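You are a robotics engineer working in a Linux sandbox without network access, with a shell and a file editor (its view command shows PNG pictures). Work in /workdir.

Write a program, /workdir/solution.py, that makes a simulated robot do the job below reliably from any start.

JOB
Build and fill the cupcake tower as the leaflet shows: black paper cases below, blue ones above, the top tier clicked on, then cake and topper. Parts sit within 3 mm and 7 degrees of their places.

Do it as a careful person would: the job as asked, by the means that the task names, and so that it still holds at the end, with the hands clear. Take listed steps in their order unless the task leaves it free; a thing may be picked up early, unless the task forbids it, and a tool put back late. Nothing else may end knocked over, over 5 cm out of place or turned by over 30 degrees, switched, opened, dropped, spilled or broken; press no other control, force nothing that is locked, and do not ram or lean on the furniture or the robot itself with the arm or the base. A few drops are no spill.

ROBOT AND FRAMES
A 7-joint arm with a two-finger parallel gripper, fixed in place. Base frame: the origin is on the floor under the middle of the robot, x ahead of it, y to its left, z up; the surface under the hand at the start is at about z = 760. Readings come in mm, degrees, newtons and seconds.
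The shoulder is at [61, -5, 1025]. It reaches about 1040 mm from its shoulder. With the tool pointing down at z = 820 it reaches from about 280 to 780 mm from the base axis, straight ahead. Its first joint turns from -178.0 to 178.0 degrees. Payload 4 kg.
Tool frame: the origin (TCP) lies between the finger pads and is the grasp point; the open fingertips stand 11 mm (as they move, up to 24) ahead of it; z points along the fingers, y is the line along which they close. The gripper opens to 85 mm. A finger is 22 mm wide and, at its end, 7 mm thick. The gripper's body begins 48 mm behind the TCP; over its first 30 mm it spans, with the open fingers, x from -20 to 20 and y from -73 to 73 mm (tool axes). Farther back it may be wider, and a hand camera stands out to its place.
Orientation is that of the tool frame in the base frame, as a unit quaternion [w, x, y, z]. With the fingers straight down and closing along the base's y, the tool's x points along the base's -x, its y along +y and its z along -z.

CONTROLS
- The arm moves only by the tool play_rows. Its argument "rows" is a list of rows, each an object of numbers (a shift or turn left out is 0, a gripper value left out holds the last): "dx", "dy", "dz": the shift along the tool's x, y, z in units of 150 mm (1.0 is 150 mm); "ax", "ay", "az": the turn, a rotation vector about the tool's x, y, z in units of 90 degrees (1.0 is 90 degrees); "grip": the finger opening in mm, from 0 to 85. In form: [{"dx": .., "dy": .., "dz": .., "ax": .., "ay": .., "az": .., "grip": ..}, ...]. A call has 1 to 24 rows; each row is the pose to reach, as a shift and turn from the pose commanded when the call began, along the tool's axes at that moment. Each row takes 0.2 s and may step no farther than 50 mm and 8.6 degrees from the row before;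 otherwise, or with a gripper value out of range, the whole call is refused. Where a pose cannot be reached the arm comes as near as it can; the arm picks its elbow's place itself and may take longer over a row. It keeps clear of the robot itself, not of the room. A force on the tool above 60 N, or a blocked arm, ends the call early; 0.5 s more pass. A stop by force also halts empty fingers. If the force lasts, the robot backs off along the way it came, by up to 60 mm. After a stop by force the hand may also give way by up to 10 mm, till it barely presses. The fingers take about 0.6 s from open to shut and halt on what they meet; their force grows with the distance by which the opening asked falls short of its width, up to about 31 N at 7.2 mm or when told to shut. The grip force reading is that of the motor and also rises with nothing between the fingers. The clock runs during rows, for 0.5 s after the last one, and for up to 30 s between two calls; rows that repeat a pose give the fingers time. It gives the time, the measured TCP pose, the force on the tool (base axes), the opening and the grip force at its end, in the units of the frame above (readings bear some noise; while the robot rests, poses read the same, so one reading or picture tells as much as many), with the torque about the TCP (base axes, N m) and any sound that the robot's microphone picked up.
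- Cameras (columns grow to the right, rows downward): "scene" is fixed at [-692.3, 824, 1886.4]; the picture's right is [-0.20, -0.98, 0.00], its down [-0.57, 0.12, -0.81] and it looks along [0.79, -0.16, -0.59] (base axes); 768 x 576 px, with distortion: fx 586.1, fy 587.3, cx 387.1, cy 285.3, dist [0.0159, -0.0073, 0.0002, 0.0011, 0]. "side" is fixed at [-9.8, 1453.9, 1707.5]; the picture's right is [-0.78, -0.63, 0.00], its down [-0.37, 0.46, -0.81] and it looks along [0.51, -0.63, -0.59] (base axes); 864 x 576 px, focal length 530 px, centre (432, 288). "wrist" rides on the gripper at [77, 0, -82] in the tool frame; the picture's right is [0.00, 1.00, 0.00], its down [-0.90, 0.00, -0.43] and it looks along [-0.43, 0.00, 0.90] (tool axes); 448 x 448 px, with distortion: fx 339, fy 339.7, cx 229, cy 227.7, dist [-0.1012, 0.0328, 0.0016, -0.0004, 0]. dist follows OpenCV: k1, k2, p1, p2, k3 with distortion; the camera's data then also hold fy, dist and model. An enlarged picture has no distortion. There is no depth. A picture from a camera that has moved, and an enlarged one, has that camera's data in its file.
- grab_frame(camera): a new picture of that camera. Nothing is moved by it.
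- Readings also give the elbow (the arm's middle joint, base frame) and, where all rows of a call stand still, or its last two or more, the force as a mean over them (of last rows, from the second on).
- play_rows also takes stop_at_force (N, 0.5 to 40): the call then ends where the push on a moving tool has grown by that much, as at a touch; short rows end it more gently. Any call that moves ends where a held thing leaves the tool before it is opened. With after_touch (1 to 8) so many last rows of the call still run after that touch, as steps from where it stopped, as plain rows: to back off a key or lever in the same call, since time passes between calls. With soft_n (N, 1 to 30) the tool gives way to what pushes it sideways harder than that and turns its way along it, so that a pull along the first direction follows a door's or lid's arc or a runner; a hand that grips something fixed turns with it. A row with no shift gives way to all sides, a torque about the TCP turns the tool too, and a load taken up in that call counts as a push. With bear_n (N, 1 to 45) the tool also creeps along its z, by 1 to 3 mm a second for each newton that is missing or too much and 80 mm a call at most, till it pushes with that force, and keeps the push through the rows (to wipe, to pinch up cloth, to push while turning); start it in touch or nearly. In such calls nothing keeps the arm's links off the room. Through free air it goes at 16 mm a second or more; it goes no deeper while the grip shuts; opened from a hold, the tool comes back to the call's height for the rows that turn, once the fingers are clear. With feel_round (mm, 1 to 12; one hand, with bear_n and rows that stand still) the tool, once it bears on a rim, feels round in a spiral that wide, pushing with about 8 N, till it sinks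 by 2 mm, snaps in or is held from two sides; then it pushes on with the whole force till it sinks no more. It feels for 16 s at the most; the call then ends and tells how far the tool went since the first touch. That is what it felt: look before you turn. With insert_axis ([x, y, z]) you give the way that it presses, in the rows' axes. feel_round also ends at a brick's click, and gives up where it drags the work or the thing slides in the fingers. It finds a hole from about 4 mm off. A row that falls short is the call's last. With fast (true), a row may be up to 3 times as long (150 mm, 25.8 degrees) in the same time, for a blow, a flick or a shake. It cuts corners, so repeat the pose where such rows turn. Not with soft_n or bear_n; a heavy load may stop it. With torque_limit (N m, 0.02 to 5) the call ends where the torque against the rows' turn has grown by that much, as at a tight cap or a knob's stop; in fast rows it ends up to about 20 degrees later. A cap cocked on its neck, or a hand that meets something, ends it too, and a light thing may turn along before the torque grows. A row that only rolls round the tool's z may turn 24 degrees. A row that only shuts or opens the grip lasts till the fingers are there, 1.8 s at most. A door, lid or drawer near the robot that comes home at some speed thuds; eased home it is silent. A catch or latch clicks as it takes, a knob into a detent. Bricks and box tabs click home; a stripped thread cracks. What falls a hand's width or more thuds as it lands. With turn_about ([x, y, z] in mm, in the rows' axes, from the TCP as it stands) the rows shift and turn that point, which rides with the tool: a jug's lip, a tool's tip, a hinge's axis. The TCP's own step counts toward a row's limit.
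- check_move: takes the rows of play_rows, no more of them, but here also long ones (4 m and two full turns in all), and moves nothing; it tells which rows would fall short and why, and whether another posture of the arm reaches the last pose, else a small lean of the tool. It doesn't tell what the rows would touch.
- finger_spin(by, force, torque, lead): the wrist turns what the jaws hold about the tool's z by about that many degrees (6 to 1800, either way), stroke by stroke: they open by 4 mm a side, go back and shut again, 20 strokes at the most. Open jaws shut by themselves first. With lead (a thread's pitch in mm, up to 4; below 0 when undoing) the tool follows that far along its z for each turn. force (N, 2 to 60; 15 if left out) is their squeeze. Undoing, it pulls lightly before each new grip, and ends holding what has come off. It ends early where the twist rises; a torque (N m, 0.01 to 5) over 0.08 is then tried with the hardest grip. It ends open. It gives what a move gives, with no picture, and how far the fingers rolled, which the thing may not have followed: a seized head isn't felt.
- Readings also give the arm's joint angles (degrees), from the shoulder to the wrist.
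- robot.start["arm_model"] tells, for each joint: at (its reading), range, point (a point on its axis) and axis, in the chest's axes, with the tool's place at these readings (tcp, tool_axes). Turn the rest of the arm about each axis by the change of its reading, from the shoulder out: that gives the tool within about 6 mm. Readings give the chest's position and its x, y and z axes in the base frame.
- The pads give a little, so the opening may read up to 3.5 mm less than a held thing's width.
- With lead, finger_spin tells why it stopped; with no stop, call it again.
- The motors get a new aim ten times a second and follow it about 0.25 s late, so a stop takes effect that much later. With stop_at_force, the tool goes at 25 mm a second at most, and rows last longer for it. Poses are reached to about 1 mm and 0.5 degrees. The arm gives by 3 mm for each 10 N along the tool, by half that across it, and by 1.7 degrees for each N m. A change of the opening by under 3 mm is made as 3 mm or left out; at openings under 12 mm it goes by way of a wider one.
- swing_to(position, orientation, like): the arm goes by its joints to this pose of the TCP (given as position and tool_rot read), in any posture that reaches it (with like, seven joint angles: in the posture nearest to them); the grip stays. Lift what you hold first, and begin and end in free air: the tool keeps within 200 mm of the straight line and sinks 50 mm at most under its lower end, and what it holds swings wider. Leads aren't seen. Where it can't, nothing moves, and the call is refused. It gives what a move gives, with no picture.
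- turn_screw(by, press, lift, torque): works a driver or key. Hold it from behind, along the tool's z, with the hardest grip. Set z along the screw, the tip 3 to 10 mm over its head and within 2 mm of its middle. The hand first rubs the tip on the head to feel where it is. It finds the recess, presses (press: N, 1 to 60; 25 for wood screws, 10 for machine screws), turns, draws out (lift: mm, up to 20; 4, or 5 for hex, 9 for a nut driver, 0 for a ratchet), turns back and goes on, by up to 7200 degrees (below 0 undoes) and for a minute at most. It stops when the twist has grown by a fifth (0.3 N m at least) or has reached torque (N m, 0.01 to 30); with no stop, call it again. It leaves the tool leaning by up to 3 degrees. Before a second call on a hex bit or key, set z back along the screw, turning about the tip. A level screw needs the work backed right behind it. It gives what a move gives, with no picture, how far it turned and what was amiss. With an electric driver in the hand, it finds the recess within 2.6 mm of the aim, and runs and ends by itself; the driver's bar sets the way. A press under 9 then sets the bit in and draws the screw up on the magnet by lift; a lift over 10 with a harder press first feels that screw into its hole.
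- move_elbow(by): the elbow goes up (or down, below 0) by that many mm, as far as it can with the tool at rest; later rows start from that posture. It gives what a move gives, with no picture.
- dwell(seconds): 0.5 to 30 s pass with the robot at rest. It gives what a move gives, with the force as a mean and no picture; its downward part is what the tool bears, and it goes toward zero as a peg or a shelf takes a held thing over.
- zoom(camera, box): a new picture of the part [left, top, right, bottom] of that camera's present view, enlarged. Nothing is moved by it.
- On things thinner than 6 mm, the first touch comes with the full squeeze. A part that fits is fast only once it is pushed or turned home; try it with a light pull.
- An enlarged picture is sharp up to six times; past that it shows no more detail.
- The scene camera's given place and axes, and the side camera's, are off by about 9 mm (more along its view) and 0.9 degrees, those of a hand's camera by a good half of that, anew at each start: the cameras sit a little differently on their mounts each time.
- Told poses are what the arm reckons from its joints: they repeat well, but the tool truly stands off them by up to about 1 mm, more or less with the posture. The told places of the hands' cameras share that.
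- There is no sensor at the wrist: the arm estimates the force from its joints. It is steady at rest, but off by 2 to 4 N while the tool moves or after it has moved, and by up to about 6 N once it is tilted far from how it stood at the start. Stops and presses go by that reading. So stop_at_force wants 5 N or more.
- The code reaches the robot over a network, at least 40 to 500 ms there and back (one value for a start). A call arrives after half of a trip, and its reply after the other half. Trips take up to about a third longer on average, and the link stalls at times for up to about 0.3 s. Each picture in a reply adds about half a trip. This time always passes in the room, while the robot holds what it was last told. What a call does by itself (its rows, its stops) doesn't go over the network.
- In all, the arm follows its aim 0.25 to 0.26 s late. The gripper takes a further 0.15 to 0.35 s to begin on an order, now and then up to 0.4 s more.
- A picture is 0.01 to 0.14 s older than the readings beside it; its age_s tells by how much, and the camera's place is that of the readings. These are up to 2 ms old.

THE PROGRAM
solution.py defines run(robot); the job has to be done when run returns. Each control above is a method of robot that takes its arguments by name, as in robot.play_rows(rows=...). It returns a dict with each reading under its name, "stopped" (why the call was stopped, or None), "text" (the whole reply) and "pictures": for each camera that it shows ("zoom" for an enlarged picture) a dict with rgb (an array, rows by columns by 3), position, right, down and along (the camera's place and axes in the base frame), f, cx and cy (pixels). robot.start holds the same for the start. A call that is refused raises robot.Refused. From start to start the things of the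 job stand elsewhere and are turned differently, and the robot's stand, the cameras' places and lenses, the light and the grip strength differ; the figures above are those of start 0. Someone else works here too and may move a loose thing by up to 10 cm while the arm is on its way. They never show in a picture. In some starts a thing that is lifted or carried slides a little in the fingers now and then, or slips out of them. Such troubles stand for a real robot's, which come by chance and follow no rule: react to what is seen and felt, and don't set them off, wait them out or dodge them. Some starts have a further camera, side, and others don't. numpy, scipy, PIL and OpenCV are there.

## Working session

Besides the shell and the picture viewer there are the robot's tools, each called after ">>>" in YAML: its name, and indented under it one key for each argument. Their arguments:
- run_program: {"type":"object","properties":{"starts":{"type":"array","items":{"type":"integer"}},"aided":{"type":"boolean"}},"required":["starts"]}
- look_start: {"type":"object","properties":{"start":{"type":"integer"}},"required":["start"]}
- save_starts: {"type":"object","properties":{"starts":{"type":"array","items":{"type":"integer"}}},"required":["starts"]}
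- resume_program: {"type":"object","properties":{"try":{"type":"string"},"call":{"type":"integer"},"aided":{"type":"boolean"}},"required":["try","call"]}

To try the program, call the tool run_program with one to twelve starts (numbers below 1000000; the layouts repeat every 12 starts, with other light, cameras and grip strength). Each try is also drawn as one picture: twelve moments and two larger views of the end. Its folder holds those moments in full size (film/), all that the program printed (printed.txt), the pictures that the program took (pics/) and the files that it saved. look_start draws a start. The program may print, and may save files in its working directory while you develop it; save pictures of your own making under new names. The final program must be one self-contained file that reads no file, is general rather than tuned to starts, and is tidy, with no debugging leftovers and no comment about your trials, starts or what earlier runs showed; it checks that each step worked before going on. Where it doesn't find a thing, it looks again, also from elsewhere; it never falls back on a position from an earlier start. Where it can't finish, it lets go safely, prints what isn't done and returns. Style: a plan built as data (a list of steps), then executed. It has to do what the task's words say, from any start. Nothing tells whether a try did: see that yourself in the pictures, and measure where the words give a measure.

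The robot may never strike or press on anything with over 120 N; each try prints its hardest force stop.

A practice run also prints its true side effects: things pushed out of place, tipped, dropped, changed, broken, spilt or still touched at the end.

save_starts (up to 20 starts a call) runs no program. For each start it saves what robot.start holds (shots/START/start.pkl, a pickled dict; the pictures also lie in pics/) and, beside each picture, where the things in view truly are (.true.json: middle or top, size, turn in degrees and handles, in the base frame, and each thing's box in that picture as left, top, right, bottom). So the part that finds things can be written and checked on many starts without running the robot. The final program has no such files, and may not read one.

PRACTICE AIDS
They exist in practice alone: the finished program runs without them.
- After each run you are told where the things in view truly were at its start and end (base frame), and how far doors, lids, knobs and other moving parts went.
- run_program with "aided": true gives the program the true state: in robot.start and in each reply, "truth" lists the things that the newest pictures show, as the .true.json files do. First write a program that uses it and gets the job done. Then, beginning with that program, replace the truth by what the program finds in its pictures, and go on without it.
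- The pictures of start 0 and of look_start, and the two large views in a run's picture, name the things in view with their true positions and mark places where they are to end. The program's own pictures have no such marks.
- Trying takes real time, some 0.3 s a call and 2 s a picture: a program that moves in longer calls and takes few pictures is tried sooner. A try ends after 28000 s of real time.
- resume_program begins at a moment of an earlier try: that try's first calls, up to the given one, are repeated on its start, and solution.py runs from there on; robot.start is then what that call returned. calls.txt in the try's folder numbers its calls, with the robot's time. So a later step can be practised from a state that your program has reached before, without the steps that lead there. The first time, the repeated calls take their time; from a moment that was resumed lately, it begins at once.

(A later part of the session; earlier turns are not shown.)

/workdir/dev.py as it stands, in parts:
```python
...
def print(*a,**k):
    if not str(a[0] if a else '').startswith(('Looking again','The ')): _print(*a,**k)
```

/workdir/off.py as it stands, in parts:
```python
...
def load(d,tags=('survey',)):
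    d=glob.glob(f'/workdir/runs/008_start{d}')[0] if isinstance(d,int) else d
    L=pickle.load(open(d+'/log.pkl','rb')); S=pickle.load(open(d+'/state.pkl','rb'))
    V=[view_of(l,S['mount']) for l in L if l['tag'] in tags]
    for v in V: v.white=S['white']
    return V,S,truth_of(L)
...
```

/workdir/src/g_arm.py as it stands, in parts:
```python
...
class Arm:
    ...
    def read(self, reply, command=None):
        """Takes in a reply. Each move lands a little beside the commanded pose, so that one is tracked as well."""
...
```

>>> run_program:
  starts: [519,544,498,509,567,438,423,540]

```text
start 519: the program ran to its end; ended at 7 s after 7 calls; force stops 0; side effects: none; picture: runs/058_start519/film.png
truly, at the start (base frame, mm): bottom tier middle [366.0, 477.0, 784.0], turned -44.0 degrees; mini chocolate cupcake middle [100.0, 807.0, 793.0], turned -84.0 degrees; mini chocolate cupcake middle [198.0, 692.0, 793.0], turned -47.0 degrees; mini chocolate cupcake middle [28.0, 654.0, 793.0], turned 17.0 degrees; mini chocolate cupcake middle [190.0, 585.0, 793.0], turned -43.0 degrees; mini chocolate cupcake middle [-53.0, 787.0, 781.0], turned -138.0 degrees; mini chocolate cupcake middle [83.0, 593.0, 793.0], turned -39.0 degrees; mini vanilla cupcake middle [149.0, 749.0, 793.0], turned -72.0 degrees; mini vanilla cupcake middle [70.0, 727.0, 793.0], turned -153.0 degrees; mini vanilla cupcake middle [141.0, 642.0, 793.0], turned -68.0 degrees; mini vanilla cupcake middle [157.0, 508.0, 793.0], turned -52.0 degrees; red banded pillar middle [406.0, 250.0, 806.0], turned 46.0 degrees; blue banded pillar middle [448.0, 222.0, 804.0], turned -45.0 degrees; middle tier middle [521.0, 323.0, 787.0], turned -45.0 degrees; little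 iced cake middle [475.0, 132.0, 788.0], turned 95.0 degrees; life ring topper middle [573.0, 111.0, 804.0], turned -45.0 degrees
truly, at the end (base frame, mm): bottom tier middle [366.0, 477.0, 784.0], turned -44.0 degrees; mini chocolate cupcake middle [100.0, 807.0, 793.0], turned -84.0 degrees; mini chocolate cupcake middle [198.0, 692.0, 793.0], turned -47.0 degrees; mini chocolate cupcake middle [28.0, 654.0, 793.0], turned 17.0 degrees; mini chocolate cupcake middle [190.0, 585.0, 793.0], turned -43.0 degrees; mini chocolate cupcake middle [-53.0, 787.0, 781.0], turned -138.0 degrees; mini chocolate cupcake middle [83.0, 593.0, 793.0], turned -39.0 degrees; mini vanilla cupcake middle [149.0, 749.0, 793.0], turned -72.0 degrees; mini vanilla cupcake middle [70.0, 727.0, 793.0], turned -153.0 degrees; mini vanilla cupcake middle [141.0, 642.0, 793.0], turned -68.0 degrees; mini vanilla cupcake middle [157.0, 508.0, 793.0], turned -52.0 degrees; red banded pillar middle [406.0, 250.0, 806.0], turned 46.0 degrees; blue banded pillar middle [448.0, 222.0, 804.0], turned -45.0 degrees; middle tier middle [521.0, 323.0, 787.0], turned -45.0 degrees; little iced cake middle [475.0, 132.0, 788.0], turned 95.0 degrees; life ring topper middle [573.0, 111.0, 804.0], turned -45.0 degrees
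OK

start 544: the program ran to its end; ended at 6 s after 4 calls; force stops 0; side effects: none; picture: runs/058_start544/film.png
truly, at the start (base frame, mm): bottom tier middle [463.0, 448.0, 784.0], turned -46.0 degrees; mini chocolate cupcake middle [180.0, 664.0, 793.0], turned -127.0 degrees; mini chocolate cupcake middle [296.0, 666.0, 793.0], turned -44.0 degrees; mini chocolate cupcake middle [197.0, 526.0, 793.0], turned -66.0 degrees; mini chocolate cupcake middle [342.0, 593.0, 793.0], turned 49.0 degrees; mini chocolate cupcake middle [39.0, 670.0, 793.0], turned -10.0 degrees; mini chocolate cupcake middle [127.0, 620.0, 793.0], turned -139.0 degrees; mini vanilla cupcake middle [244.0, 721.0, 793.0], turned -69.0 degrees; mini vanilla cupcake middle [136.0, 723.0, 793.0], turned -32.0 degrees; mini vanilla cupcake middle [272.0, 563.0, 793.0], turned -15.0 degrees; mini vanilla cupcake middle [280.0, 438.0, 781.0], turned 38.0 degrees; red banded pillar middle [486.0, 231.0, 806.0], turned -179.0 degrees; blue banded pillar middle [542.0, 193.0, 804.0], turned -36.0 degrees; middle tier middle [631.0, 268.0, 787.0], turned -43.0 degrees; little iced cake middle [608.0, 86.0, 791.0], turned -23.0 degrees; life ring topper middle [691.0, 59.0, 804.0], turned -43.0 degrees
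truly, at the end (base frame, mm): bottom tier middle [463.0, 448.0, 784.0], turned -46.0 degrees; mini chocolate cupcake middle [180.0, 664.0, 793.0], turned -127.0 degrees; mini chocolate cupcake middle [296.0, 666.0, 793.0], turned -44.0 degrees; mini chocolate cupcake middle [197.0, 526.0, 793.0], turned -66.0 degrees; mini chocolate cupcake middle [342.0, 593.0, 793.0], turned 49.0 degrees; mini chocolate cupcake middle [39.0, 670.0, 793.0], turned -10.0 degrees; mini chocolate cupcake middle [127.0, 620.0, 793.0], turned -139.0 degrees; mini vanilla cupcake middle [244.0, 721.0, 793.0], turned -69.0 degrees; mini vanilla cupcake middle [136.0, 723.0, 793.0], turned -32.0 degrees; mini vanilla cupcake middle [272.0, 563.0, 793.0], turned -15.0 degrees; mini vanilla cupcake middle [280.0, 438.0, 781.0], turned 38.0 degrees; red banded pillar middle [486.0, 231.0, 806.0], turned -179.0 degrees; blue banded pillar middle [542.0, 193.0, 804.0], turned -36.0 degrees; middle tier middle [631.0, 268.0, 787.0], turned -43.0 degrees; little iced cake middle [608.0, 86.0, 791.0], turned -23.0 degrees; life ring topper middle [691.0, 59.0, 804.0], turned -43.0 degrees
OK

start 498: the program ran to its end; ended at 7 s after 4 calls; force stops 0; side effects: none; picture: runs/058_start498/film.png
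truly, at the start (base frame, mm): bottom tier middle [347.0, 477.0, 784.0], turned -122.0 degrees; mini chocolate cupcake middle [80.0, 810.0, 793.0], turned -77.0 degrees; mini chocolate cupcake middle [192.0, 707.0, 793.0], turned -40.0 degrees; mini chocolate cupcake middle [85.0, 702.0, 793.0], turned -73.0 degrees; mini chocolate cupcake middle [215.0, 618.0, 793.0], turned 131.0 degrees; mini chocolate cupcake middle [-14.0, 675.0, 793.0], turned -11.0 degrees; mini chocolate cupcake middle [64.0, 567.0, 793.0], turned 70.0 degrees; mini vanilla cupcake middle [136.0, 759.0, 793.0], turned -65.0 degrees; mini vanilla cupcake middle [0.0, 780.0, 793.0], turned -161.0 degrees; mini vanilla cupcake middle [117.0, 624.0, 793.0], turned 32.0 degrees; mini vanilla cupcake middle [158.0, 544.0, 793.0], turned 53.0 degrees; red banded pillar middle [395.0, 253.0, 806.0], turned -46.0 degrees; blue banded pillar middle [430.0, 200.0, 804.0], turned 106.0 degrees; middle tier middle [516.0, 307.0, 787.0], turned -46.0 degrees; little iced cake middle [487.0, 161.0, 791.0], turned -136.0 degrees; life ring topper middle [563.0, 94.0, 804.0], turned -46.0 degrees
truly, at the end (base frame, mm): bottom tier middle [347.0, 477.0, 784.0], turned -122.0 degrees; mini chocolate cupcake middle [80.0, 810.0, 793.0], turned -77.0 degrees; mini chocolate cupcake middle [192.0, 707.0, 793.0], turned -40.0 degrees; mini chocolate cupcake middle [85.0, 702.0, 793.0], turned -73.0 degrees; mini chocolate cupcake middle [215.0, 618.0, 793.0], turned 131.0 degrees; mini chocolate cupcake middle [-14.0, 675.0, 793.0], turned -11.0 degrees; mini chocolate cupcake middle [64.0, 567.0, 793.0], turned 70.0 degrees; mini vanilla cupcake middle [136.0, 759.0, 793.0], turned -65.0 degrees; mini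 vanilla cupcake middle [0.0, 780.0, 793.0], turned -161.0 degrees; mini vanilla cupcake middle [117.0, 624.0, 793.0], turned 32.0 degrees; mini vanilla cupcake middle [158.0, 544.0, 793.0], turned 53.0 degrees; red banded pillar middle [395.0, 253.0, 806.0], turned -46.0 degrees; blue banded pillar middle [430.0, 200.0, 804.0], turned 106.0 degrees; middle tier middle [516.0, 307.0, 787.0], turned -46.0 degrees; little iced cake middle [487.0, 161.0, 791.0], turned -136.0 degrees; life ring topper middle [563.0, 94.0, 804.0], turned -46.0 degrees
OK

start 509: the program ran to its end; ended at 7 s after 4 calls; force stops 0; side effects: none; picture: runs/058_start509/film.png
truly, at the start (base frame, mm): bottom tier middle [388.0, 460.0, 784.0], turned -51.0 degrees; mini chocolate cupcake middle [-22.0, 694.0, 793.0], turned -89.0 degrees; mini chocolate cupcake middle [205.0, 669.0, 793.0], turned -44.0 degrees; mini chocolate cupcake middle [79.0, 642.0, 793.0], turned 56.0 degrees; mini chocolate cupcake middle [199.0, 551.0, 793.0], turned -178.0 degrees; mini chocolate cupcake middle [46.0, 729.0, 793.0], turned -61.0 degrees; mini chocolate cupcake middle [95.0, 564.0, 793.0], turned -36.0 degrees; mini vanilla cupcake middle [152.0, 724.0, 793.0], turned -69.0 degrees; mini vanilla cupcake middle [21.0, 599.0, 793.0], turned 67.0 degrees; mini vanilla cupcake middle [150.0, 616.0, 793.0], turned -65.0 degrees; mini vanilla cupcake middle [142.0, 498.0, 793.0], turned 70.0 degrees; red banded pillar middle [493.0, 157.0, 806.0], turned 129.0 degrees; blue banded pillar middle [627.0, 172.0, 804.0], turned -100.0 degrees; middle tier middle [553.0, 279.0, 787.0], turned -45.0 degrees; little iced cake middle [412.0, 227.0, 791.0], turned 49.0 degrees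; life ring topper middle [605.0, 67.0, 804.0], turned -45.0 degrees
truly, at the end (base frame, mm): bottom tier middle [388.0, 460.0, 784.0], turned -51.0 degrees; mini chocolate cupcake middle [-22.0, 694.0, 793.0], turned -89.0 degrees; mini chocolate cupcake middle [205.0, 669.0, 793.0], turned -44.0 degrees; mini chocolate cupcake middle [79.0, 642.0, 793.0], turned 56.0 degrees; mini chocolate cupcake middle [199.0, 551.0, 793.0], turned -178.0 degrees; mini chocolate cupcake middle [46.0, 729.0, 793.0], turned -61.0 degrees; mini chocolate cupcake middle [95.0, 564.0, 793.0], turned -36.0 degrees; mini vanilla cupcake middle [152.0, 724.0, 793.0], turned -69.0 degrees; mini vanilla cupcake middle [21.0, 599.0, 793.0], turned 67.0 degrees; mini vanilla cupcake middle [150.0, 616.0, 793.0], turned -65.0 degrees; mini vanilla cupcake middle [142.0, 498.0, 793.0], turned 70.0 degrees; red banded pillar middle [493.0, 157.0, 806.0], turned 129.0 degrees; blue banded pillar middle [627.0, 172.0, 804.0], turned -100.0 degrees; middle tier middle [553.0, 279.0, 787.0], turned -45.0 degrees; little iced cake middle [412.0, 227.0, 791.0], turned 49.0 degrees; life ring topper middle [605.0, 67.0, 804.0], turned -45.0 degrees
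OK

start 567: the program ran to its end; ended at 8 s after 6 calls; force stops 0; side effects: none; picture: runs/058_start567/film.png
truly, at the start (base frame, mm): bottom tier middle [366.0, 477.0, 784.0], turned -44.0 degrees; mini chocolate cupcake middle [100.0, 807.0, 793.0], turned -84.0 degrees; mini chocolate cupcake middle [198.0, 692.0, 793.0], turned -47.0 degrees; mini chocolate cupcake middle [28.0, 654.0, 793.0], turned 17.0 degrees; mini chocolate cupcake middle [190.0, 585.0, 793.0], turned -43.0 degrees; mini chocolate cupcake middle [-53.0, 787.0, 781.0], turned -138.0 degrees; mini chocolate cupcake middle [83.0, 593.0, 793.0], turned -39.0 degrees; mini vanilla cupcake middle [149.0, 749.0, 793.0], turned -72.0 degrees; mini vanilla cupcake middle [70.0, 727.0, 793.0], turned -153.0 degrees; mini vanilla cupcake middle [141.0, 642.0, 793.0], turned -68.0 degrees; mini vanilla cupcake middle [157.0, 508.0, 793.0], turned -52.0 degrees; red banded pillar middle [406.0, 250.0, 806.0], turned 46.0 degrees; blue banded pillar middle [448.0, 222.0, 804.0], turned -45.0 degrees; middle tier middle [521.0, 323.0, 787.0], turned -45.0 degrees; little iced cake middle [475.0, 132.0, 788.0], turned 95.0 degrees; life ring topper middle [573.0, 111.0, 804.0], turned -45.0 degrees
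truly, at the end (base frame, mm): bottom tier middle [366.0, 477.0, 784.0], turned -44.0 degrees; mini chocolate cupcake middle [100.0, 807.0, 793.0], turned -84.0 degrees; mini chocolate cupcake middle [198.0, 692.0, 793.0], turned -47.0 degrees; mini chocolate cupcake middle [28.0, 654.0, 793.0], turned 17.0 degrees; mini chocolate cupcake middle [190.0, 585.0, 793.0], turned -43.0 degrees; mini chocolate cupcake middle [-53.0, 787.0, 781.0], turned -138.0 degrees; mini chocolate cupcake middle [83.0, 593.0, 793.0], turned -39.0 degrees; mini vanilla cupcake middle [149.0, 749.0, 793.0], turned -72.0 degrees; mini vanilla cupcake middle [70.0, 727.0, 793.0], turned -153.0 degrees; mini vanilla cupcake middle [141.0, 642.0, 793.0], turned -68.0 degrees; mini vanilla cupcake middle [157.0, 508.0, 793.0], turned -52.0 degrees; red banded pillar middle [406.0, 250.0, 806.0], turned 46.0 degrees; blue banded pillar middle [448.0, 222.0, 804.0], turned -45.0 degrees; middle tier middle [521.0, 323.0, 787.0], turned -45.0 degrees; little iced cake middle [475.0, 132.0, 788.0], turned 95.0 degrees; life ring topper middle [573.0, 111.0, 804.0], turned -45.0 degrees
OK

start 438: the program ran to its end; ended at 9 s after 6 calls; force stops 0; side effects: none; picture: runs/058_start438/film.png
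truly, at the start (base frame, mm): bottom tier middle [347.0, 477.0, 784.0], turned -122.0 degrees; mini chocolate cupcake middle [80.0, 810.0, 793.0], turned -77.0 degrees; mini chocolate cupcake middle [192.0, 707.0, 793.0], turned -40.0 degrees; mini chocolate cupcake middle [85.0, 702.0, 793.0], turned -73.0 degrees; mini chocolate cupcake middle [215.0, 618.0, 793.0], turned 131.0 degrees; mini chocolate cupcake middle [-14.0, 675.0, 793.0], turned -11.0 degrees; mini chocolate cupcake middle [64.0, 567.0, 793.0], turned 70.0 degrees; mini vanilla cupcake middle [136.0, 759.0, 793.0], turned -65.0 degrees; mini vanilla cupcake middle [0.0, 780.0, 793.0], turned -161.0 degrees; mini vanilla cupcake middle [117.0, 624.0, 793.0], turned 32.0 degrees; mini vanilla cupcake middle [158.0, 544.0, 793.0], turned 53.0 degrees; red banded pillar middle [395.0, 253.0, 806.0], turned -46.0 degrees; blue banded pillar middle [430.0, 200.0, 804.0], turned 106.0 degrees; middle tier middle [516.0, 307.0, 787.0], turned -46.0 degrees; little iced cake middle [487.0, 161.0, 791.0], turned -136.0 degrees; life ring topper middle [563.0, 94.0, 804.0], turned -46.0 degrees
truly, at the end (base frame, mm): bottom tier middle [347.0, 477.0, 784.0], turned -122.0 degrees; mini chocolate cupcake middle [80.0, 810.0, 793.0], turned -77.0 degrees; mini chocolate cupcake middle [192.0, 707.0, 793.0], turned -40.0 degrees; mini chocolate cupcake middle [85.0, 702.0, 793.0], turned -73.0 degrees; mini chocolate cupcake middle [215.0, 618.0, 793.0], turned 131.0 degrees; mini chocolate cupcake middle [-14.0, 675.0, 793.0], turned -11.0 degrees; mini chocolate cupcake middle [64.0, 567.0, 793.0], turned 70.0 degrees; mini vanilla cupcake middle [136.0, 759.0, 793.0], turned -65.0 degrees; mini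 vanilla cupcake middle [0.0, 780.0, 793.0], turned -161.0 degrees; mini vanilla cupcake middle [117.0, 624.0, 793.0], turned 32.0 degrees; mini vanilla cupcake middle [158.0, 544.0, 793.0], turned 53.0 degrees; red banded pillar middle [395.0, 253.0, 806.0], turned -46.0 degrees; blue banded pillar middle [430.0, 200.0, 804.0], turned 106.0 degrees; middle tier middle [516.0, 307.0, 787.0], turned -46.0 degrees; little iced cake middle [487.0, 161.0, 791.0], turned -136.0 degrees; life ring topper middle [563.0, 94.0, 804.0], turned -46.0 degrees
OK

start 423: the program ran to its end; ended at 6 s after 4 calls; force stops 0; side effects: none; picture: runs/058_start423/film.png
truly, at the start (base frame, mm): bottom tier middle [366.0, 477.0, 784.0], turned -44.0 degrees; mini chocolate cupcake middle [100.0, 807.0, 793.0], turned -84.0 degrees; mini chocolate cupcake middle [198.0, 692.0, 793.0], turned -47.0 degrees; mini chocolate cupcake middle [28.0, 654.0, 793.0], turned 17.0 degrees; mini chocolate cupcake middle [190.0, 585.0, 793.0], turned -43.0 degrees; mini chocolate cupcake middle [-53.0, 787.0, 781.0], turned -138.0 degrees; mini chocolate cupcake middle [83.0, 593.0, 793.0], turned -39.0 degrees; mini vanilla cupcake middle [149.0, 749.0, 793.0], turned -72.0 degrees; mini vanilla cupcake middle [70.0, 727.0, 793.0], turned -153.0 degrees; mini vanilla cupcake middle [141.0, 642.0, 793.0], turned -68.0 degrees; mini vanilla cupcake middle [157.0, 508.0, 793.0], turned -52.0 degrees; red banded pillar middle [406.0, 250.0, 806.0], turned 46.0 degrees; blue banded pillar middle [448.0, 222.0, 804.0], turned -45.0 degrees; middle tier middle [521.0, 323.0, 787.0], turned -45.0 degrees; little iced cake middle [475.0, 132.0, 788.0], turned 95.0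 degrees; life ring topper middle [573.0, 111.0, 804.0], turned -45.0 degrees
truly, at the end (base frame, mm): bottom tier middle [366.0, 477.0, 784.0], turned -44.0 degrees; mini chocolate cupcake middle [100.0, 807.0, 793.0], turned -84.0 degrees; mini chocolate cupcake middle [198.0, 692.0, 793.0], turned -47.0 degrees; mini chocolate cupcake middle [28.0, 654.0, 793.0], turned 17.0 degrees; mini chocolate cupcake middle [190.0, 585.0, 793.0], turned -43.0 degrees; mini chocolate cupcake middle [-53.0, 787.0, 781.0], turned -138.0 degrees; mini chocolate cupcake middle [83.0, 593.0, 793.0], turned -39.0 degrees; mini vanilla cupcake middle [149.0, 749.0, 793.0], turned -72.0 degrees; mini vanilla cupcake middle [70.0, 727.0, 793.0], turned -153.0 degrees; mini vanilla cupcake middle [141.0, 642.0, 793.0], turned -68.0 degrees; mini vanilla cupcake middle [157.0, 508.0, 793.0], turned -52.0 degrees; red banded pillar middle [406.0, 250.0, 806.0], turned 46.0 degrees; blue banded pillar middle [448.0, 222.0, 804.0], turned -45.0 degrees; middle tier middle [521.0, 323.0, 787.0], turned -45.0 degrees; little iced cake middle [475.0, 132.0, 788.0], turned 95.0 degrees; life ring topper middle [573.0, 111.0, 804.0], turned -45.0 degrees
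OK

start 540: the program ran to its end; ended at 7 s after 4 calls; force stops 0; side effects: none; picture: runs/058_start540/film.png
truly, at the start (base frame, mm): bottom tier middle [424.0, 473.0, 784.0], turned -43.0 degrees; mini chocolate cupcake middle [163.0, 811.0, 793.0], turned -79.0 degrees; mini chocolate cupcake middle [272.0, 705.0, 793.0], turned -42.0 degrees; mini chocolate cupcake middle [119.0, 661.0, 793.0], turned -17.0 degrees; mini chocolate cupcake middle [297.0, 603.0, 793.0], turned 36.0 degrees; mini chocolate cupcake middle [26.0, 704.0, 793.0], turned 47.0 degrees; mini chocolate cupcake middle [166.0, 596.0, 793.0], turned -34.0 degrees; mini vanilla cupcake middle [217.0, 758.0, 793.0], turned -67.0 degrees; mini vanilla cupcake middle [110.0, 756.0, 793.0], turned -30.0 degrees; mini vanilla cupcake middle [219.0, 650.0, 793.0], turned -63.0 degrees; mini vanilla cupcake middle [196.0, 523.0, 793.0], turned 65.0 degrees; red banded pillar middle [537.0, 206.0, 806.0], turned 37.0 degrees; blue banded pillar middle [409.0, 278.0, 795.0], turned 32.0 degrees; middle tier middle [605.0, 307.0, 787.0], turned -46.0 degrees; little iced cake middle [583.0, 139.0, 791.0], turned 9.0 degrees; life ring topper middle [654.0, 94.0, 804.0], turned -46.0 degrees
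truly, at the end (base frame, mm): bottom tier middle [424.0, 473.0, 784.0], turned -43.0 degrees; mini chocolate cupcake middle [163.0, 811.0, 793.0], turned -79.0 degrees; mini chocolate cupcake middle [272.0, 705.0, 793.0], turned -42.0 degrees; mini chocolate cupcake middle [119.0, 661.0, 793.0], turned -17.0 degrees; mini chocolate cupcake middle [297.0, 603.0, 793.0], turned 36.0 degrees; mini chocolate cupcake middle [26.0, 704.0, 793.0], turned 47.0 degrees; mini chocolate cupcake middle [166.0, 596.0, 793.0], turned -34.0 degrees; mini vanilla cupcake middle [217.0, 758.0, 793.0], turned -67.0 degrees; mini vanilla cupcake middle [110.0, 756.0, 793.0], turned -30.0 degrees; mini vanilla cupcake middle [219.0, 650.0, 793.0], turned -63.0 degrees; mini vanilla cupcake middle [196.0, 523.0, 793.0], turned 65.0 degrees; red banded pillar middle [537.0, 206.0, 806.0], turned 37.0 degrees; blue banded pillar middle [409.0, 278.0, 795.0], turned 32.0 degrees; middle tier middle [605.0, 307.0, 787.0], turned -46.0 degrees; little iced cake middle [583.0, 139.0, 791.0], turned 9.0 degrees; life ring topper middle [654.0, 94.0, 804.0], turned -46.0 degrees
OK
```

```bash
cd /workdir && for s in 519 567 438 423; do echo $s; cut -c1-200 runs/058_start$s/log.txt; done; cat o79.py o80.py; cat src/e_fit.py
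```

```text
519
  #1 pic 0  [0, 0, 768, 576]
  #2 check_move would fall short: row 1 (row 1: the arm would meet the robot's body; short by 17.0 mm and 1.0 degrees; another posture of the arm reaches the last pose)
  #3 check_move every row is in reach
  #4 play 5   2.5 [72.8, 375.6, 998.8] j [88, 12, 1, 102, 0, 66, 92] F [2.4, 0.4, 0.9] o 85.2 0.0  
sidestep [70, 0, -60]
  #5 check_move every row is in reach
  #6 play 8   5.2 [261.2, 500.7, 1085.5] j [71, 32, 8, 55, -4, 93, 103] F [2.2, -0.5, 0.7] o 85.2 0.0  
  #7 play 6   7.2 [254.9, 545.9, 988.7] j [85, 44, 17, 55, 3, 87, 76] F [2.3, 0.1, -0.9] o 85.2 0.1  
567
  #1 pic 0  [0, 0, 768, 576]
  #2 move 0  {'by': 200} 1.4 [-69.9, 369.4, 1071.1] j [70, 18, -54, 88, 15, 81, 55] F [-0.3, -0.2, 0.0] o 85.1 0.0  ['out of reach, approached as far as the arm can: row 1']
  #3 check_move every row is in reach
  #4 play 12   4.6 [293.7, 477.7, 1085.7] j [45, 36, -42, 56, 23, 95, 86] F [1.2, -0.8, -1.0] o 85.1 0.1  
  #5 move 0  {'by': 200} 6.2 [292.9, 477.9, 1086.0] j [55, 32, -18, 56, 9, 92, 94] F [1.2, -1.8, -0.5] o 85.1 0.1  ['out of reach, approached as far as the arm can: row 1']
  #6 play 6   8.0 [290.9, 523.2, 988.5] j [70, 43, -8, 56, 20, 87, 65] F [0.3, 0.2, 0.0] o 85.1 0.0  
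438
  #1 pic 0  [0, 0, 768, 576]
  #2 move 0  {'by': 200} 1.6 [-83.2, 367.0, 1112.2] j [75, 17, -50, 81, 13, 88, 56] F [-0.1, 0.0, 0.0] o 85.3 0.1  ['out of reach, approached as far as the arm can: row 1']
  #3 check_move every row is in reach
  #4 play 11   4.5 [241.5, 479.6, 1086.3] j [49, 33, -39, 60, 20, 93, 86] F [-1.6, -1.8, 0.5] o 85.3 0.1  
  #5 move 0  {'by': 200} 6.7 [240.9, 479.5, 1086.3] j [70, 28, 1, 62, -1, 90, 100] F [0.9, -1.7, 2.9] o 85.3 0.0  ['out of reach, approached as far as the arm can: row 1']
  #6 play 6   8.6 [234.8, 524.5, 989.0] j [83, 39, 8, 62, 9, 84, 71] F [0.8, -2.3, 0.8] o 85.3 0.1  
423
  #1 pic 0  [0, 0, 768, 576]
  #2 check_move every row is in reach
  #3 play 13   4.2 [271.2, 528.7, 1086.3] j [61, 39, -17, 44, 10, 98, 96] F [0.0, 0.2, 0.0] o 85.2 0.1  
  #4 play 6   6.0 [265.3, 574.0, 988.6] j [75, 49, -7, 44, 19, 93, 69] F [0.0, 0.1, 0.0] o 85.2 0.0  
from off import *
L,S,V=opened(sys.argv[1]); ims=[]
N=pickle.load(open(glob.glob(f'runs/{sys.argv[1]}*')[0]+'/snaps.pkl','rb'))[int(sys.argv[2])]
seated=[Thing(KINDS[n],T,True) for n,T,s in N['things'] if s]
for i in map(int,sys.argv[3:]):
    l=L[i]; v=V(i); v.blur=2.3*448/(VANILLA.size+18); A=tool_of(l)
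    t=min(l['truth'],key=lambda t:norm(np.array(t['centre'])-A[:3,3])); k=NAMES[t['name']]
    T=pose(np.array(t['centre'])-Z*24)@spin(t['yaw']); sq=A@np.diag([1,min((l['state']['opening']+1)/45,1),1,1])@inv(A)
    pads=placed(A,apply(T,Z*30))
    for slack,reach in (([.8,.4,2.5,.7,2.5,1.5],(4,2,1,1)),([4,.5,8,5,10,4],(13,8,4,2,1))):
        T2,met,_=fit([v],k,sq@T,pads,slack,reach,seated); print(i,t['tilt'],'met %.2f tilt %.1f'%(met,tilt_of(mended(inv(sq)@T2))))
        ims.append(check(v,k,T2,seated,2))
mont(ims,2,560,'v/a.png')
# collects in-hand pictures of upright cupcakes over the tower, and the pictures after each cupcake's placing
from off import *
import re
loads,afters=[],[]
for d in sorted(glob.glob('runs/0*_start*')):
    if int(d[5:8]) not in (39,44,45,46,56,57,58,59,60) or not os.path.exists(d+'/state.pkl'): continue
    L=pickle.load(open(d+'/log.pkl','rb')); S=pickle.load(open(d+'/state.pkl','rb')); N=pickle.load(open(d+'/snaps.pkl','rb')); step=0; pics=[]; m=None
    S={k:S[k] for k in ('mount','white')}
    for line in open(d+'/log.txt'):
        if line.startswith('=== step'): step=int(line.split()[2])
        if step not in (2,3,4,5,6,7,10,11,12,13): continue
        seated=[(n,T) for n,T,s in N[step]['things'] if s]
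        g=re.match(r'  #\d+ pic (\d+) (\w+)',line)
        if g:
            i=int(g[1]); pics.append(i)
            if g[2]=='base' and L[i-1]['tag']=='load': loads.append((d[5:],i-1,S,seated,L[i-1]))
        if line.startswith('measure') and 'case' in line: m=line
        if line.startswith('judge') and L[pics[-2]]['tag']=='after':
            v=[float(x) for x in re.findall(r'-?\d+\.\d*',line)]; w=[float(x) for x in re.findall(r'-?\d+\.\d*',m)]
            t=min(L[pics[-1]]['truth'],key=lambda t:norm(np.array(t['centre'])-w[:3]-Z*24))
            afters.append((d[5:],pics[-2:],S,seated,[L[i] for i in pics[-2:]],v,w,t))
pickle.dump(loads,open('loads.pkl','wb')); pickle.dump(afters,open('afters.pkl','wb')); print(len(loads),len(afters))
A=np.array([[a[7]['tilt'],a[5][2],a[5][3],a[6][4],np.hypot(*a[5][:2])] for a in afters]); ok=A[:,0]<1.5
print('seated: z,turn,tilt,shift pct 1,50,95,99,100'); print(np.percentile(A[ok,1:],[1,50,95,99,100],axis=0).round(1).T)
for a in afters:
    if a[7]['tilt']>=1.5: print(a[0],a[1],'true',a[7]['tilt'],a[7]['centre'][2],'judge',a[5],'tilt',a[6][4])
def match_edges(view, kind, T, others, reach):
    """Points of the shape, the pixels at which they are found, the normals, pixels per mm, and which were found."""
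    spacing = np.clip(reach * .6, 2.5 * norm(T[:3, 3] - view.eye) / view.f, kind.size / 8)
    points, pixels, normals, steps, scale = outline(view, kind.lathes, T, others, spacing)
    offset, strength = find_edges(view, pixels, normals, steps, scale, reach) if len(points) else (scale, scale)
    return points, pixels + offset[:, None] * normals, normals, scale, strength > 16


def match_beads(view, kind, T):
    """The same for the beads; each counts as several edge points along both axes of the picture."""
    eye = apply(inv(T), view.eye)
    whole = view.shows(view.project(apply(T, around(kind.beads[:, None], 3, 3)))).all(axis=1)
    beads = kind.beads[whole & (unit(eye - kind.beads)[:, 2] > .55)]
    pixels, scale = view.project(apply(T, beads)), view.f / norm(eye - beads)
    disc = around(np.zeros(3), 3.9, .3)[:, :2] * scale[:, None, None]
    for _ in range(5):
        red = view.likeness[(*view.index(pixels[:, None] + disc), RED)] / 255
        pixels = pixels + np.sum(disc * red[..., None], axis=1) / (red.sum(axis=1)[:, None] + 1)
    rows = np.repeat(np.arange(len(beads)), 8)
    return beads[rows], pixels[rows], np.eye(2)[np.arange(len(rows)) % 2], scale[rows], red.mean(axis=1)[rows] > .1


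def bead_turn(views, kind, T, reach):
    """The turn about its axis with which a shape's beads show best, the shape being up to so far from T."""
    yaws, shifts = np.arange(0, 360, 5), around(np.zeros(3), min(reach, 6), 1.2)
    points = np.array([apply(T @ spin(yaw), kind.beads + shifts[:, None]) for yaw in yaws])
    scores = np.max(share(views, points, RED).mean(axis=2) - .02 * norm(shifts), axis=1)
    scores = gaussian_filter1d(scores, 1, mode="wrap")
    return yaws[scores.argmax()] * (scores.max() > scores[0] + .1)


def nudged(T, frame, change):
    """T shifted and turned by six numbers along the axes, and about the origin, of a frame."""
    return frame @ pose(change[:3], change[3:6]) @ inv(frame) @ T


def fit(views, kind, T, frame, slack, reaches, others=(), mount=None):
    """Moves a shape until its edges meet those in the views.

    slack: how far each of the six numbers of the change is expected to go. With a mount, the camera's place
    on the hand is fitted too. Gives the pose, the share of the expected edges that were met (not a number
    if the shape is hidden), and the mount.
    """
    slack = np.r_[slack, [8, 8, 12, 1, 1, 1] if mount is not None else []]
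    free, change, met = slack > 0, np.zeros(len(slack)), 0.0

    def spread(values):
        full = np.zeros(len(slack))
        full[free] = values * slack[free]
        return full

    def camera(view, change):
        return view.camera if mount is None else view.told @ mount @ pose(change[6:9], change[9:])

    for reach in reaches:
        matches = []
        if kind.beads is not None and 1 < reach < 6:
            T = T @ spin(bead_turn(views, kind, nudged(T, frame, change), reach))
        for view in views:
            view.camera = camera(view, change)
            matches.append((view, *match_edges(view, kind, nudged(T, frame, change), others, reach)))
            if kind.beads is not None and reach < 6:
                matches.append((view, *match_beads(view, kind, nudged(T, frame, change))))
        seen = np.concatenate([[], *(m[-1] for m in matches)]) > 0
        if seen.sum() < 6:
            met = 0.0 if len(seen) > 12 else np.nan
            continue

        def misses(values):
            change = spread(values)
            S = nudged(T, frame, change)
            return np.concatenate([np.sum((view.project(apply(S, points), camera(view, change)) - found) * normals, 1) / scale
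                                   for view, points, found, normals, scale, _ in matches])

        values, noise = change[free] / slack[free], max(reach / 4, .2)
        for _ in range(5):
            miss = misses(values)
            J = np.stack([(misses(values + 1e-3 * e) - miss) * 1e3 for e in np.eye(len(values))], 1)
            weight = seen / (1 + (miss / noise) ** 2) / (3 * noise) ** 2
            values = values - np.linalg.solve(J.T * weight @ J + np.eye(len(values)), J.T * weight @ miss + values)
        change = spread(values)
        tolerance = np.concatenate([.45 + .6 / m[4] for m in matches])
        met = np.mean(seen & (np.abs(misses(values)) < tolerance))
    if mount is not None:
        for view in views:
            view.camera = camera(view, change)
        mount = mount @ pose(change[6:9], change[9:])
    return nudged(T, frame, change), met, mount
```

```bash
cd /workdir && export OMP_NUM_THREADS=1 && python3 - <<'E'
import pickle,re
A=pickle.load(open('afters.pkl','rb'))
for a in A:
    if a[7]['tilt']>=1.5:
        print('==',a[0],a[1],'true',a[7]['tilt'],a[7]['centre'],'judge',a[5])
        L=open('runs/'+a[0]+'/log.txt').read().split('\n')
        k=[i for i,l in enumerate(L) if re.match(r'  #\d+ pic %d '%a[1][0],l)][0]
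        j=k
        while 'hover' not in L[j]: j-=1
        for l in L[j:k]:
            if l.startswith(('load','short','measure','slide')): print('   ',l[:130])
E
```

```text
== 039_start1003 [100, 101] true 9 [560.0, -27.0, 889.0] judge [-0.5, -0.8, 2.3, 8.1]
    measure  a blue case [514.2 266.6 768.7] y-108.6 t0.5 d [ 0.7 -0.2  0. ] [ 0.1 -0.5  0.6] met 0.98 rate 0.90
    load  a blue case [-2.3 -0.6 37.7] y-136.0 t176.5 d [-2.5 -0.5  1.6] [ 0.7 -3.3 -1.1] met 0.81 rate 0.00
    measure middle tier [524.7  10.9 857.3] y-1.2 t0.2 d [-0.4 -0.3  0. ] [-0.  0.  0.] met 1.00 rate 0.16
    short -0.6453032947026713
== 044_start73 [131, 132] true 8 [385.0, 496.0, 889.0] judge [-0.7, -1.4, 2.4, 5.6]
    measure  a blue case [163.4 660.4 767.9] y-68.8 t1.0 d [ 0.2 -0.7  0.1] [-0.9 -0.4 -0.2] met 0.70 rate 0.91
    load  a blue case [ 0.6  0.2 36.4] y124.6 t179.2 d [0.9 0.1 1.1] [ -0.3   0.7 -85.5] met 0.25 rate 0.00
    slide 3.0 0.97
    load  a blue case [ 0.8 -0.1 40.4] y-134.9 t178.8 d [ 1.2 -0.2  5.1] [-0.1  1.4 15. ] met 0.36 rate 0.00
    load  a blue case [-3.3  3.1 39.3] y-138.2 t171.6 d [-2.9  3.   4. ] [-6.8 -4.5 11.7] met 0.71 rate 0.00
    load  a blue case [-2.9  2.9 39.9] y-138.6 t171.6 d [ 0.4 -0.2  0.6] [-0.1  0.1 -0.5] met 0.67 rate 0.00
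    slide -1.0 0.93
    load  a blue case [-2.8  2.9 39.6] y-138.6 t171.4 d [ 0.5 -0.2  0.3] [-0.3 -0.1 -0.5] met 0.71 rate 0.00
    load  a blue case [-4.5  4.  38. ] y-140.4 t167.5 d [-1.2  0.9 -1.3] [-1.8 -4.1 -2.3] met 0.89 rate 0.00
    measure middle tier [438.6 496.7 856.8] y44.4 t0.2 d [-0.4 -0.1  0.3] [-0.  -0.1 -0.1] met 0.81 rate 0.67
    short -0.39609709537307936
== 046_start307 [84, 85] true 9 [562.0, -29.0, 889.0] judge [-0.5, -1.0, 3.6, 8.1]
    measure  a blue case [433.9 163.6 769.3] y10.3 t0.4 d [-0.2 -0.   0.3] [0.1 0.4 3. ] met 1.00 rate 0.80
    load  a blue case [-2.2  0.1 37.1] y59.9 t177.7 d [-1.7  0.   0.8] [-0.3 -2.2 -0.1] met 0.76 rate 0.00
    slide 3.5 0.78
    load  a blue case [-2.3  0.  37.6] y60.2 t178.0 d [-1.8  0.   1.3] [-0.3 -1.8  0.3] met 0.78 rate 0.00
    load  a blue case [-0.2  2.5 38.9] y59.4 t175.6 d [0.3 2.4 2.5] [-4.   1.9 -0.5] met 0.85 rate 0.00
    measure middle tier [525.1   9.4 857.8] y-1.5 t0.3 d [-0.3  0.1 -0.2] [-0.  -0.1  0.3] met 0.85 rate 0.43
    short -1.0793617800082984
== 056_start300 [70, 71] true 9 [423.0, 525.0, 889.0] judge [1.0, -0.4, 4.5, 6.9]
    measure  a blue case [196.2 523.1 768.3] y64.1 t0.8 d [ 1.1  0.2 -0.2] [-0.8 -0.1 -0.7] met 0.95 rate 0.87
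    load  a blue case [ 0.9 -0.  36. ] y149.9 t179.4 d [ 0.8 -0.   0.5] [ 0.   0.5 -0.1] met 0.65 rate 0.00
    slide 1.5 0.88
    load  a blue case [ 0.9 -0.  36.3] y150.0 t179.1 d [ 0.8 -0.   0.8] [ 0.   0.7 -0. ] met 0.62 rate 0.00
    load  a blue case [-2.3  3.1 35.6] y147.8 t172.8 d [-2.4  3.1  0.1] [-6.4 -3.4 -2.4] met 0.84 rate 0.00
    load  a blue case [-1.8  3.5 35.9] y147.5 t172.7 d [0.5 0.4 0.3] [-0.3  0.2 -0.3] met 0.83 rate 0.00
    measure middle tier [423.7 472.7 857.4] y47.0 t0.1 d [-0.2 -0.3 -0.3] [ 0.1 -0.1 -0. ] met 0.86 rate 0.59
    short -0.7120130223552223
== 056_start424 [82, 83] true 9 [464.0, 500.0, 889.0] judge [-0.7, -1.2, 2.8, 5.9]
    measure  a blue case [244.9 496.8 768.9] y-8.9 t0.4 d [0.1 0.1 0.3] [-0.3  0.3 -2.7] met 1.00 rate 0.85
    load  a blue case [ 0.1 -0.2 36.4] y164.3 t178.7 d [ 0.7 -0.2  0.4] [-0.5  1.3 -0.4] met 0.64 rate 0.00
    slide 1.5 0.82
    load  a blue case [-0.  -0.2 36.7] y164.3 t178.7 d [ 0.7 -0.2  0.7] [-0.4  1.3 -0.4] met 0.65 rate 0.00
    load  a blue case [-3.8  2.  35.9] y163.7 t174.2 d [-3.1  2.1 -0.1] [-3.7 -4.5 -1.1] met 0.83 rate 0.00
    measure middle tier [462.8 447.9 857.4] y43.1 t0.1 d [-0.3  0.1 -0.4] [ 0.1 -0.  -0. ] met 0.87 rate 0.00
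    short -1.0288813824990939
== 056_start424 [90, 91] true 9 [465.0, 501.0, 889.0] judge [0.6, 0.1, 2.8, 5.8]
    measure  a blue case [459.6 501.8 865.4] y-46.9 t9.2 d [-0.9 -0.3  0.1] [-0.7  0.6  0.1] met 0.99 rate 0.82
    load  a blue case [ 1.2 -0.1 37. ] y148.2 t178.6 d [ 0.9 -0.1  1.4] [-0.2  1.1 -0.9] met 0.56 rate 0.00
    slide 2.5 0.79
    load  a blue case [ 1.3 -0.1 37.5] y148.2 t178.1 d [ 1.  -0.   1.9] [-0.3  1.7 -0.8] met 0.58 rate 0.00
    load  a blue case [-1.2  2.  34.5] y146.4 t174.7 d [-1.5  2.  -1.1] [-3.8 -4.  -2.7] met 0.85 rate 0.00
    load  a blue case [-2.8  1.9 32.8] y146.7 t173.1 d [-1.6 -0.1 -1.8] [ 0.3 -2.2  0.4] met 0.80 rate 0.00
    measure middle tier [462.6 447.8 857.3] y43.1 t0.2 d [-0.2 -0.1 -0.1] [-0.  0. -0.] met 0.83 rate 0.57
    short -0.17098270026872342
```

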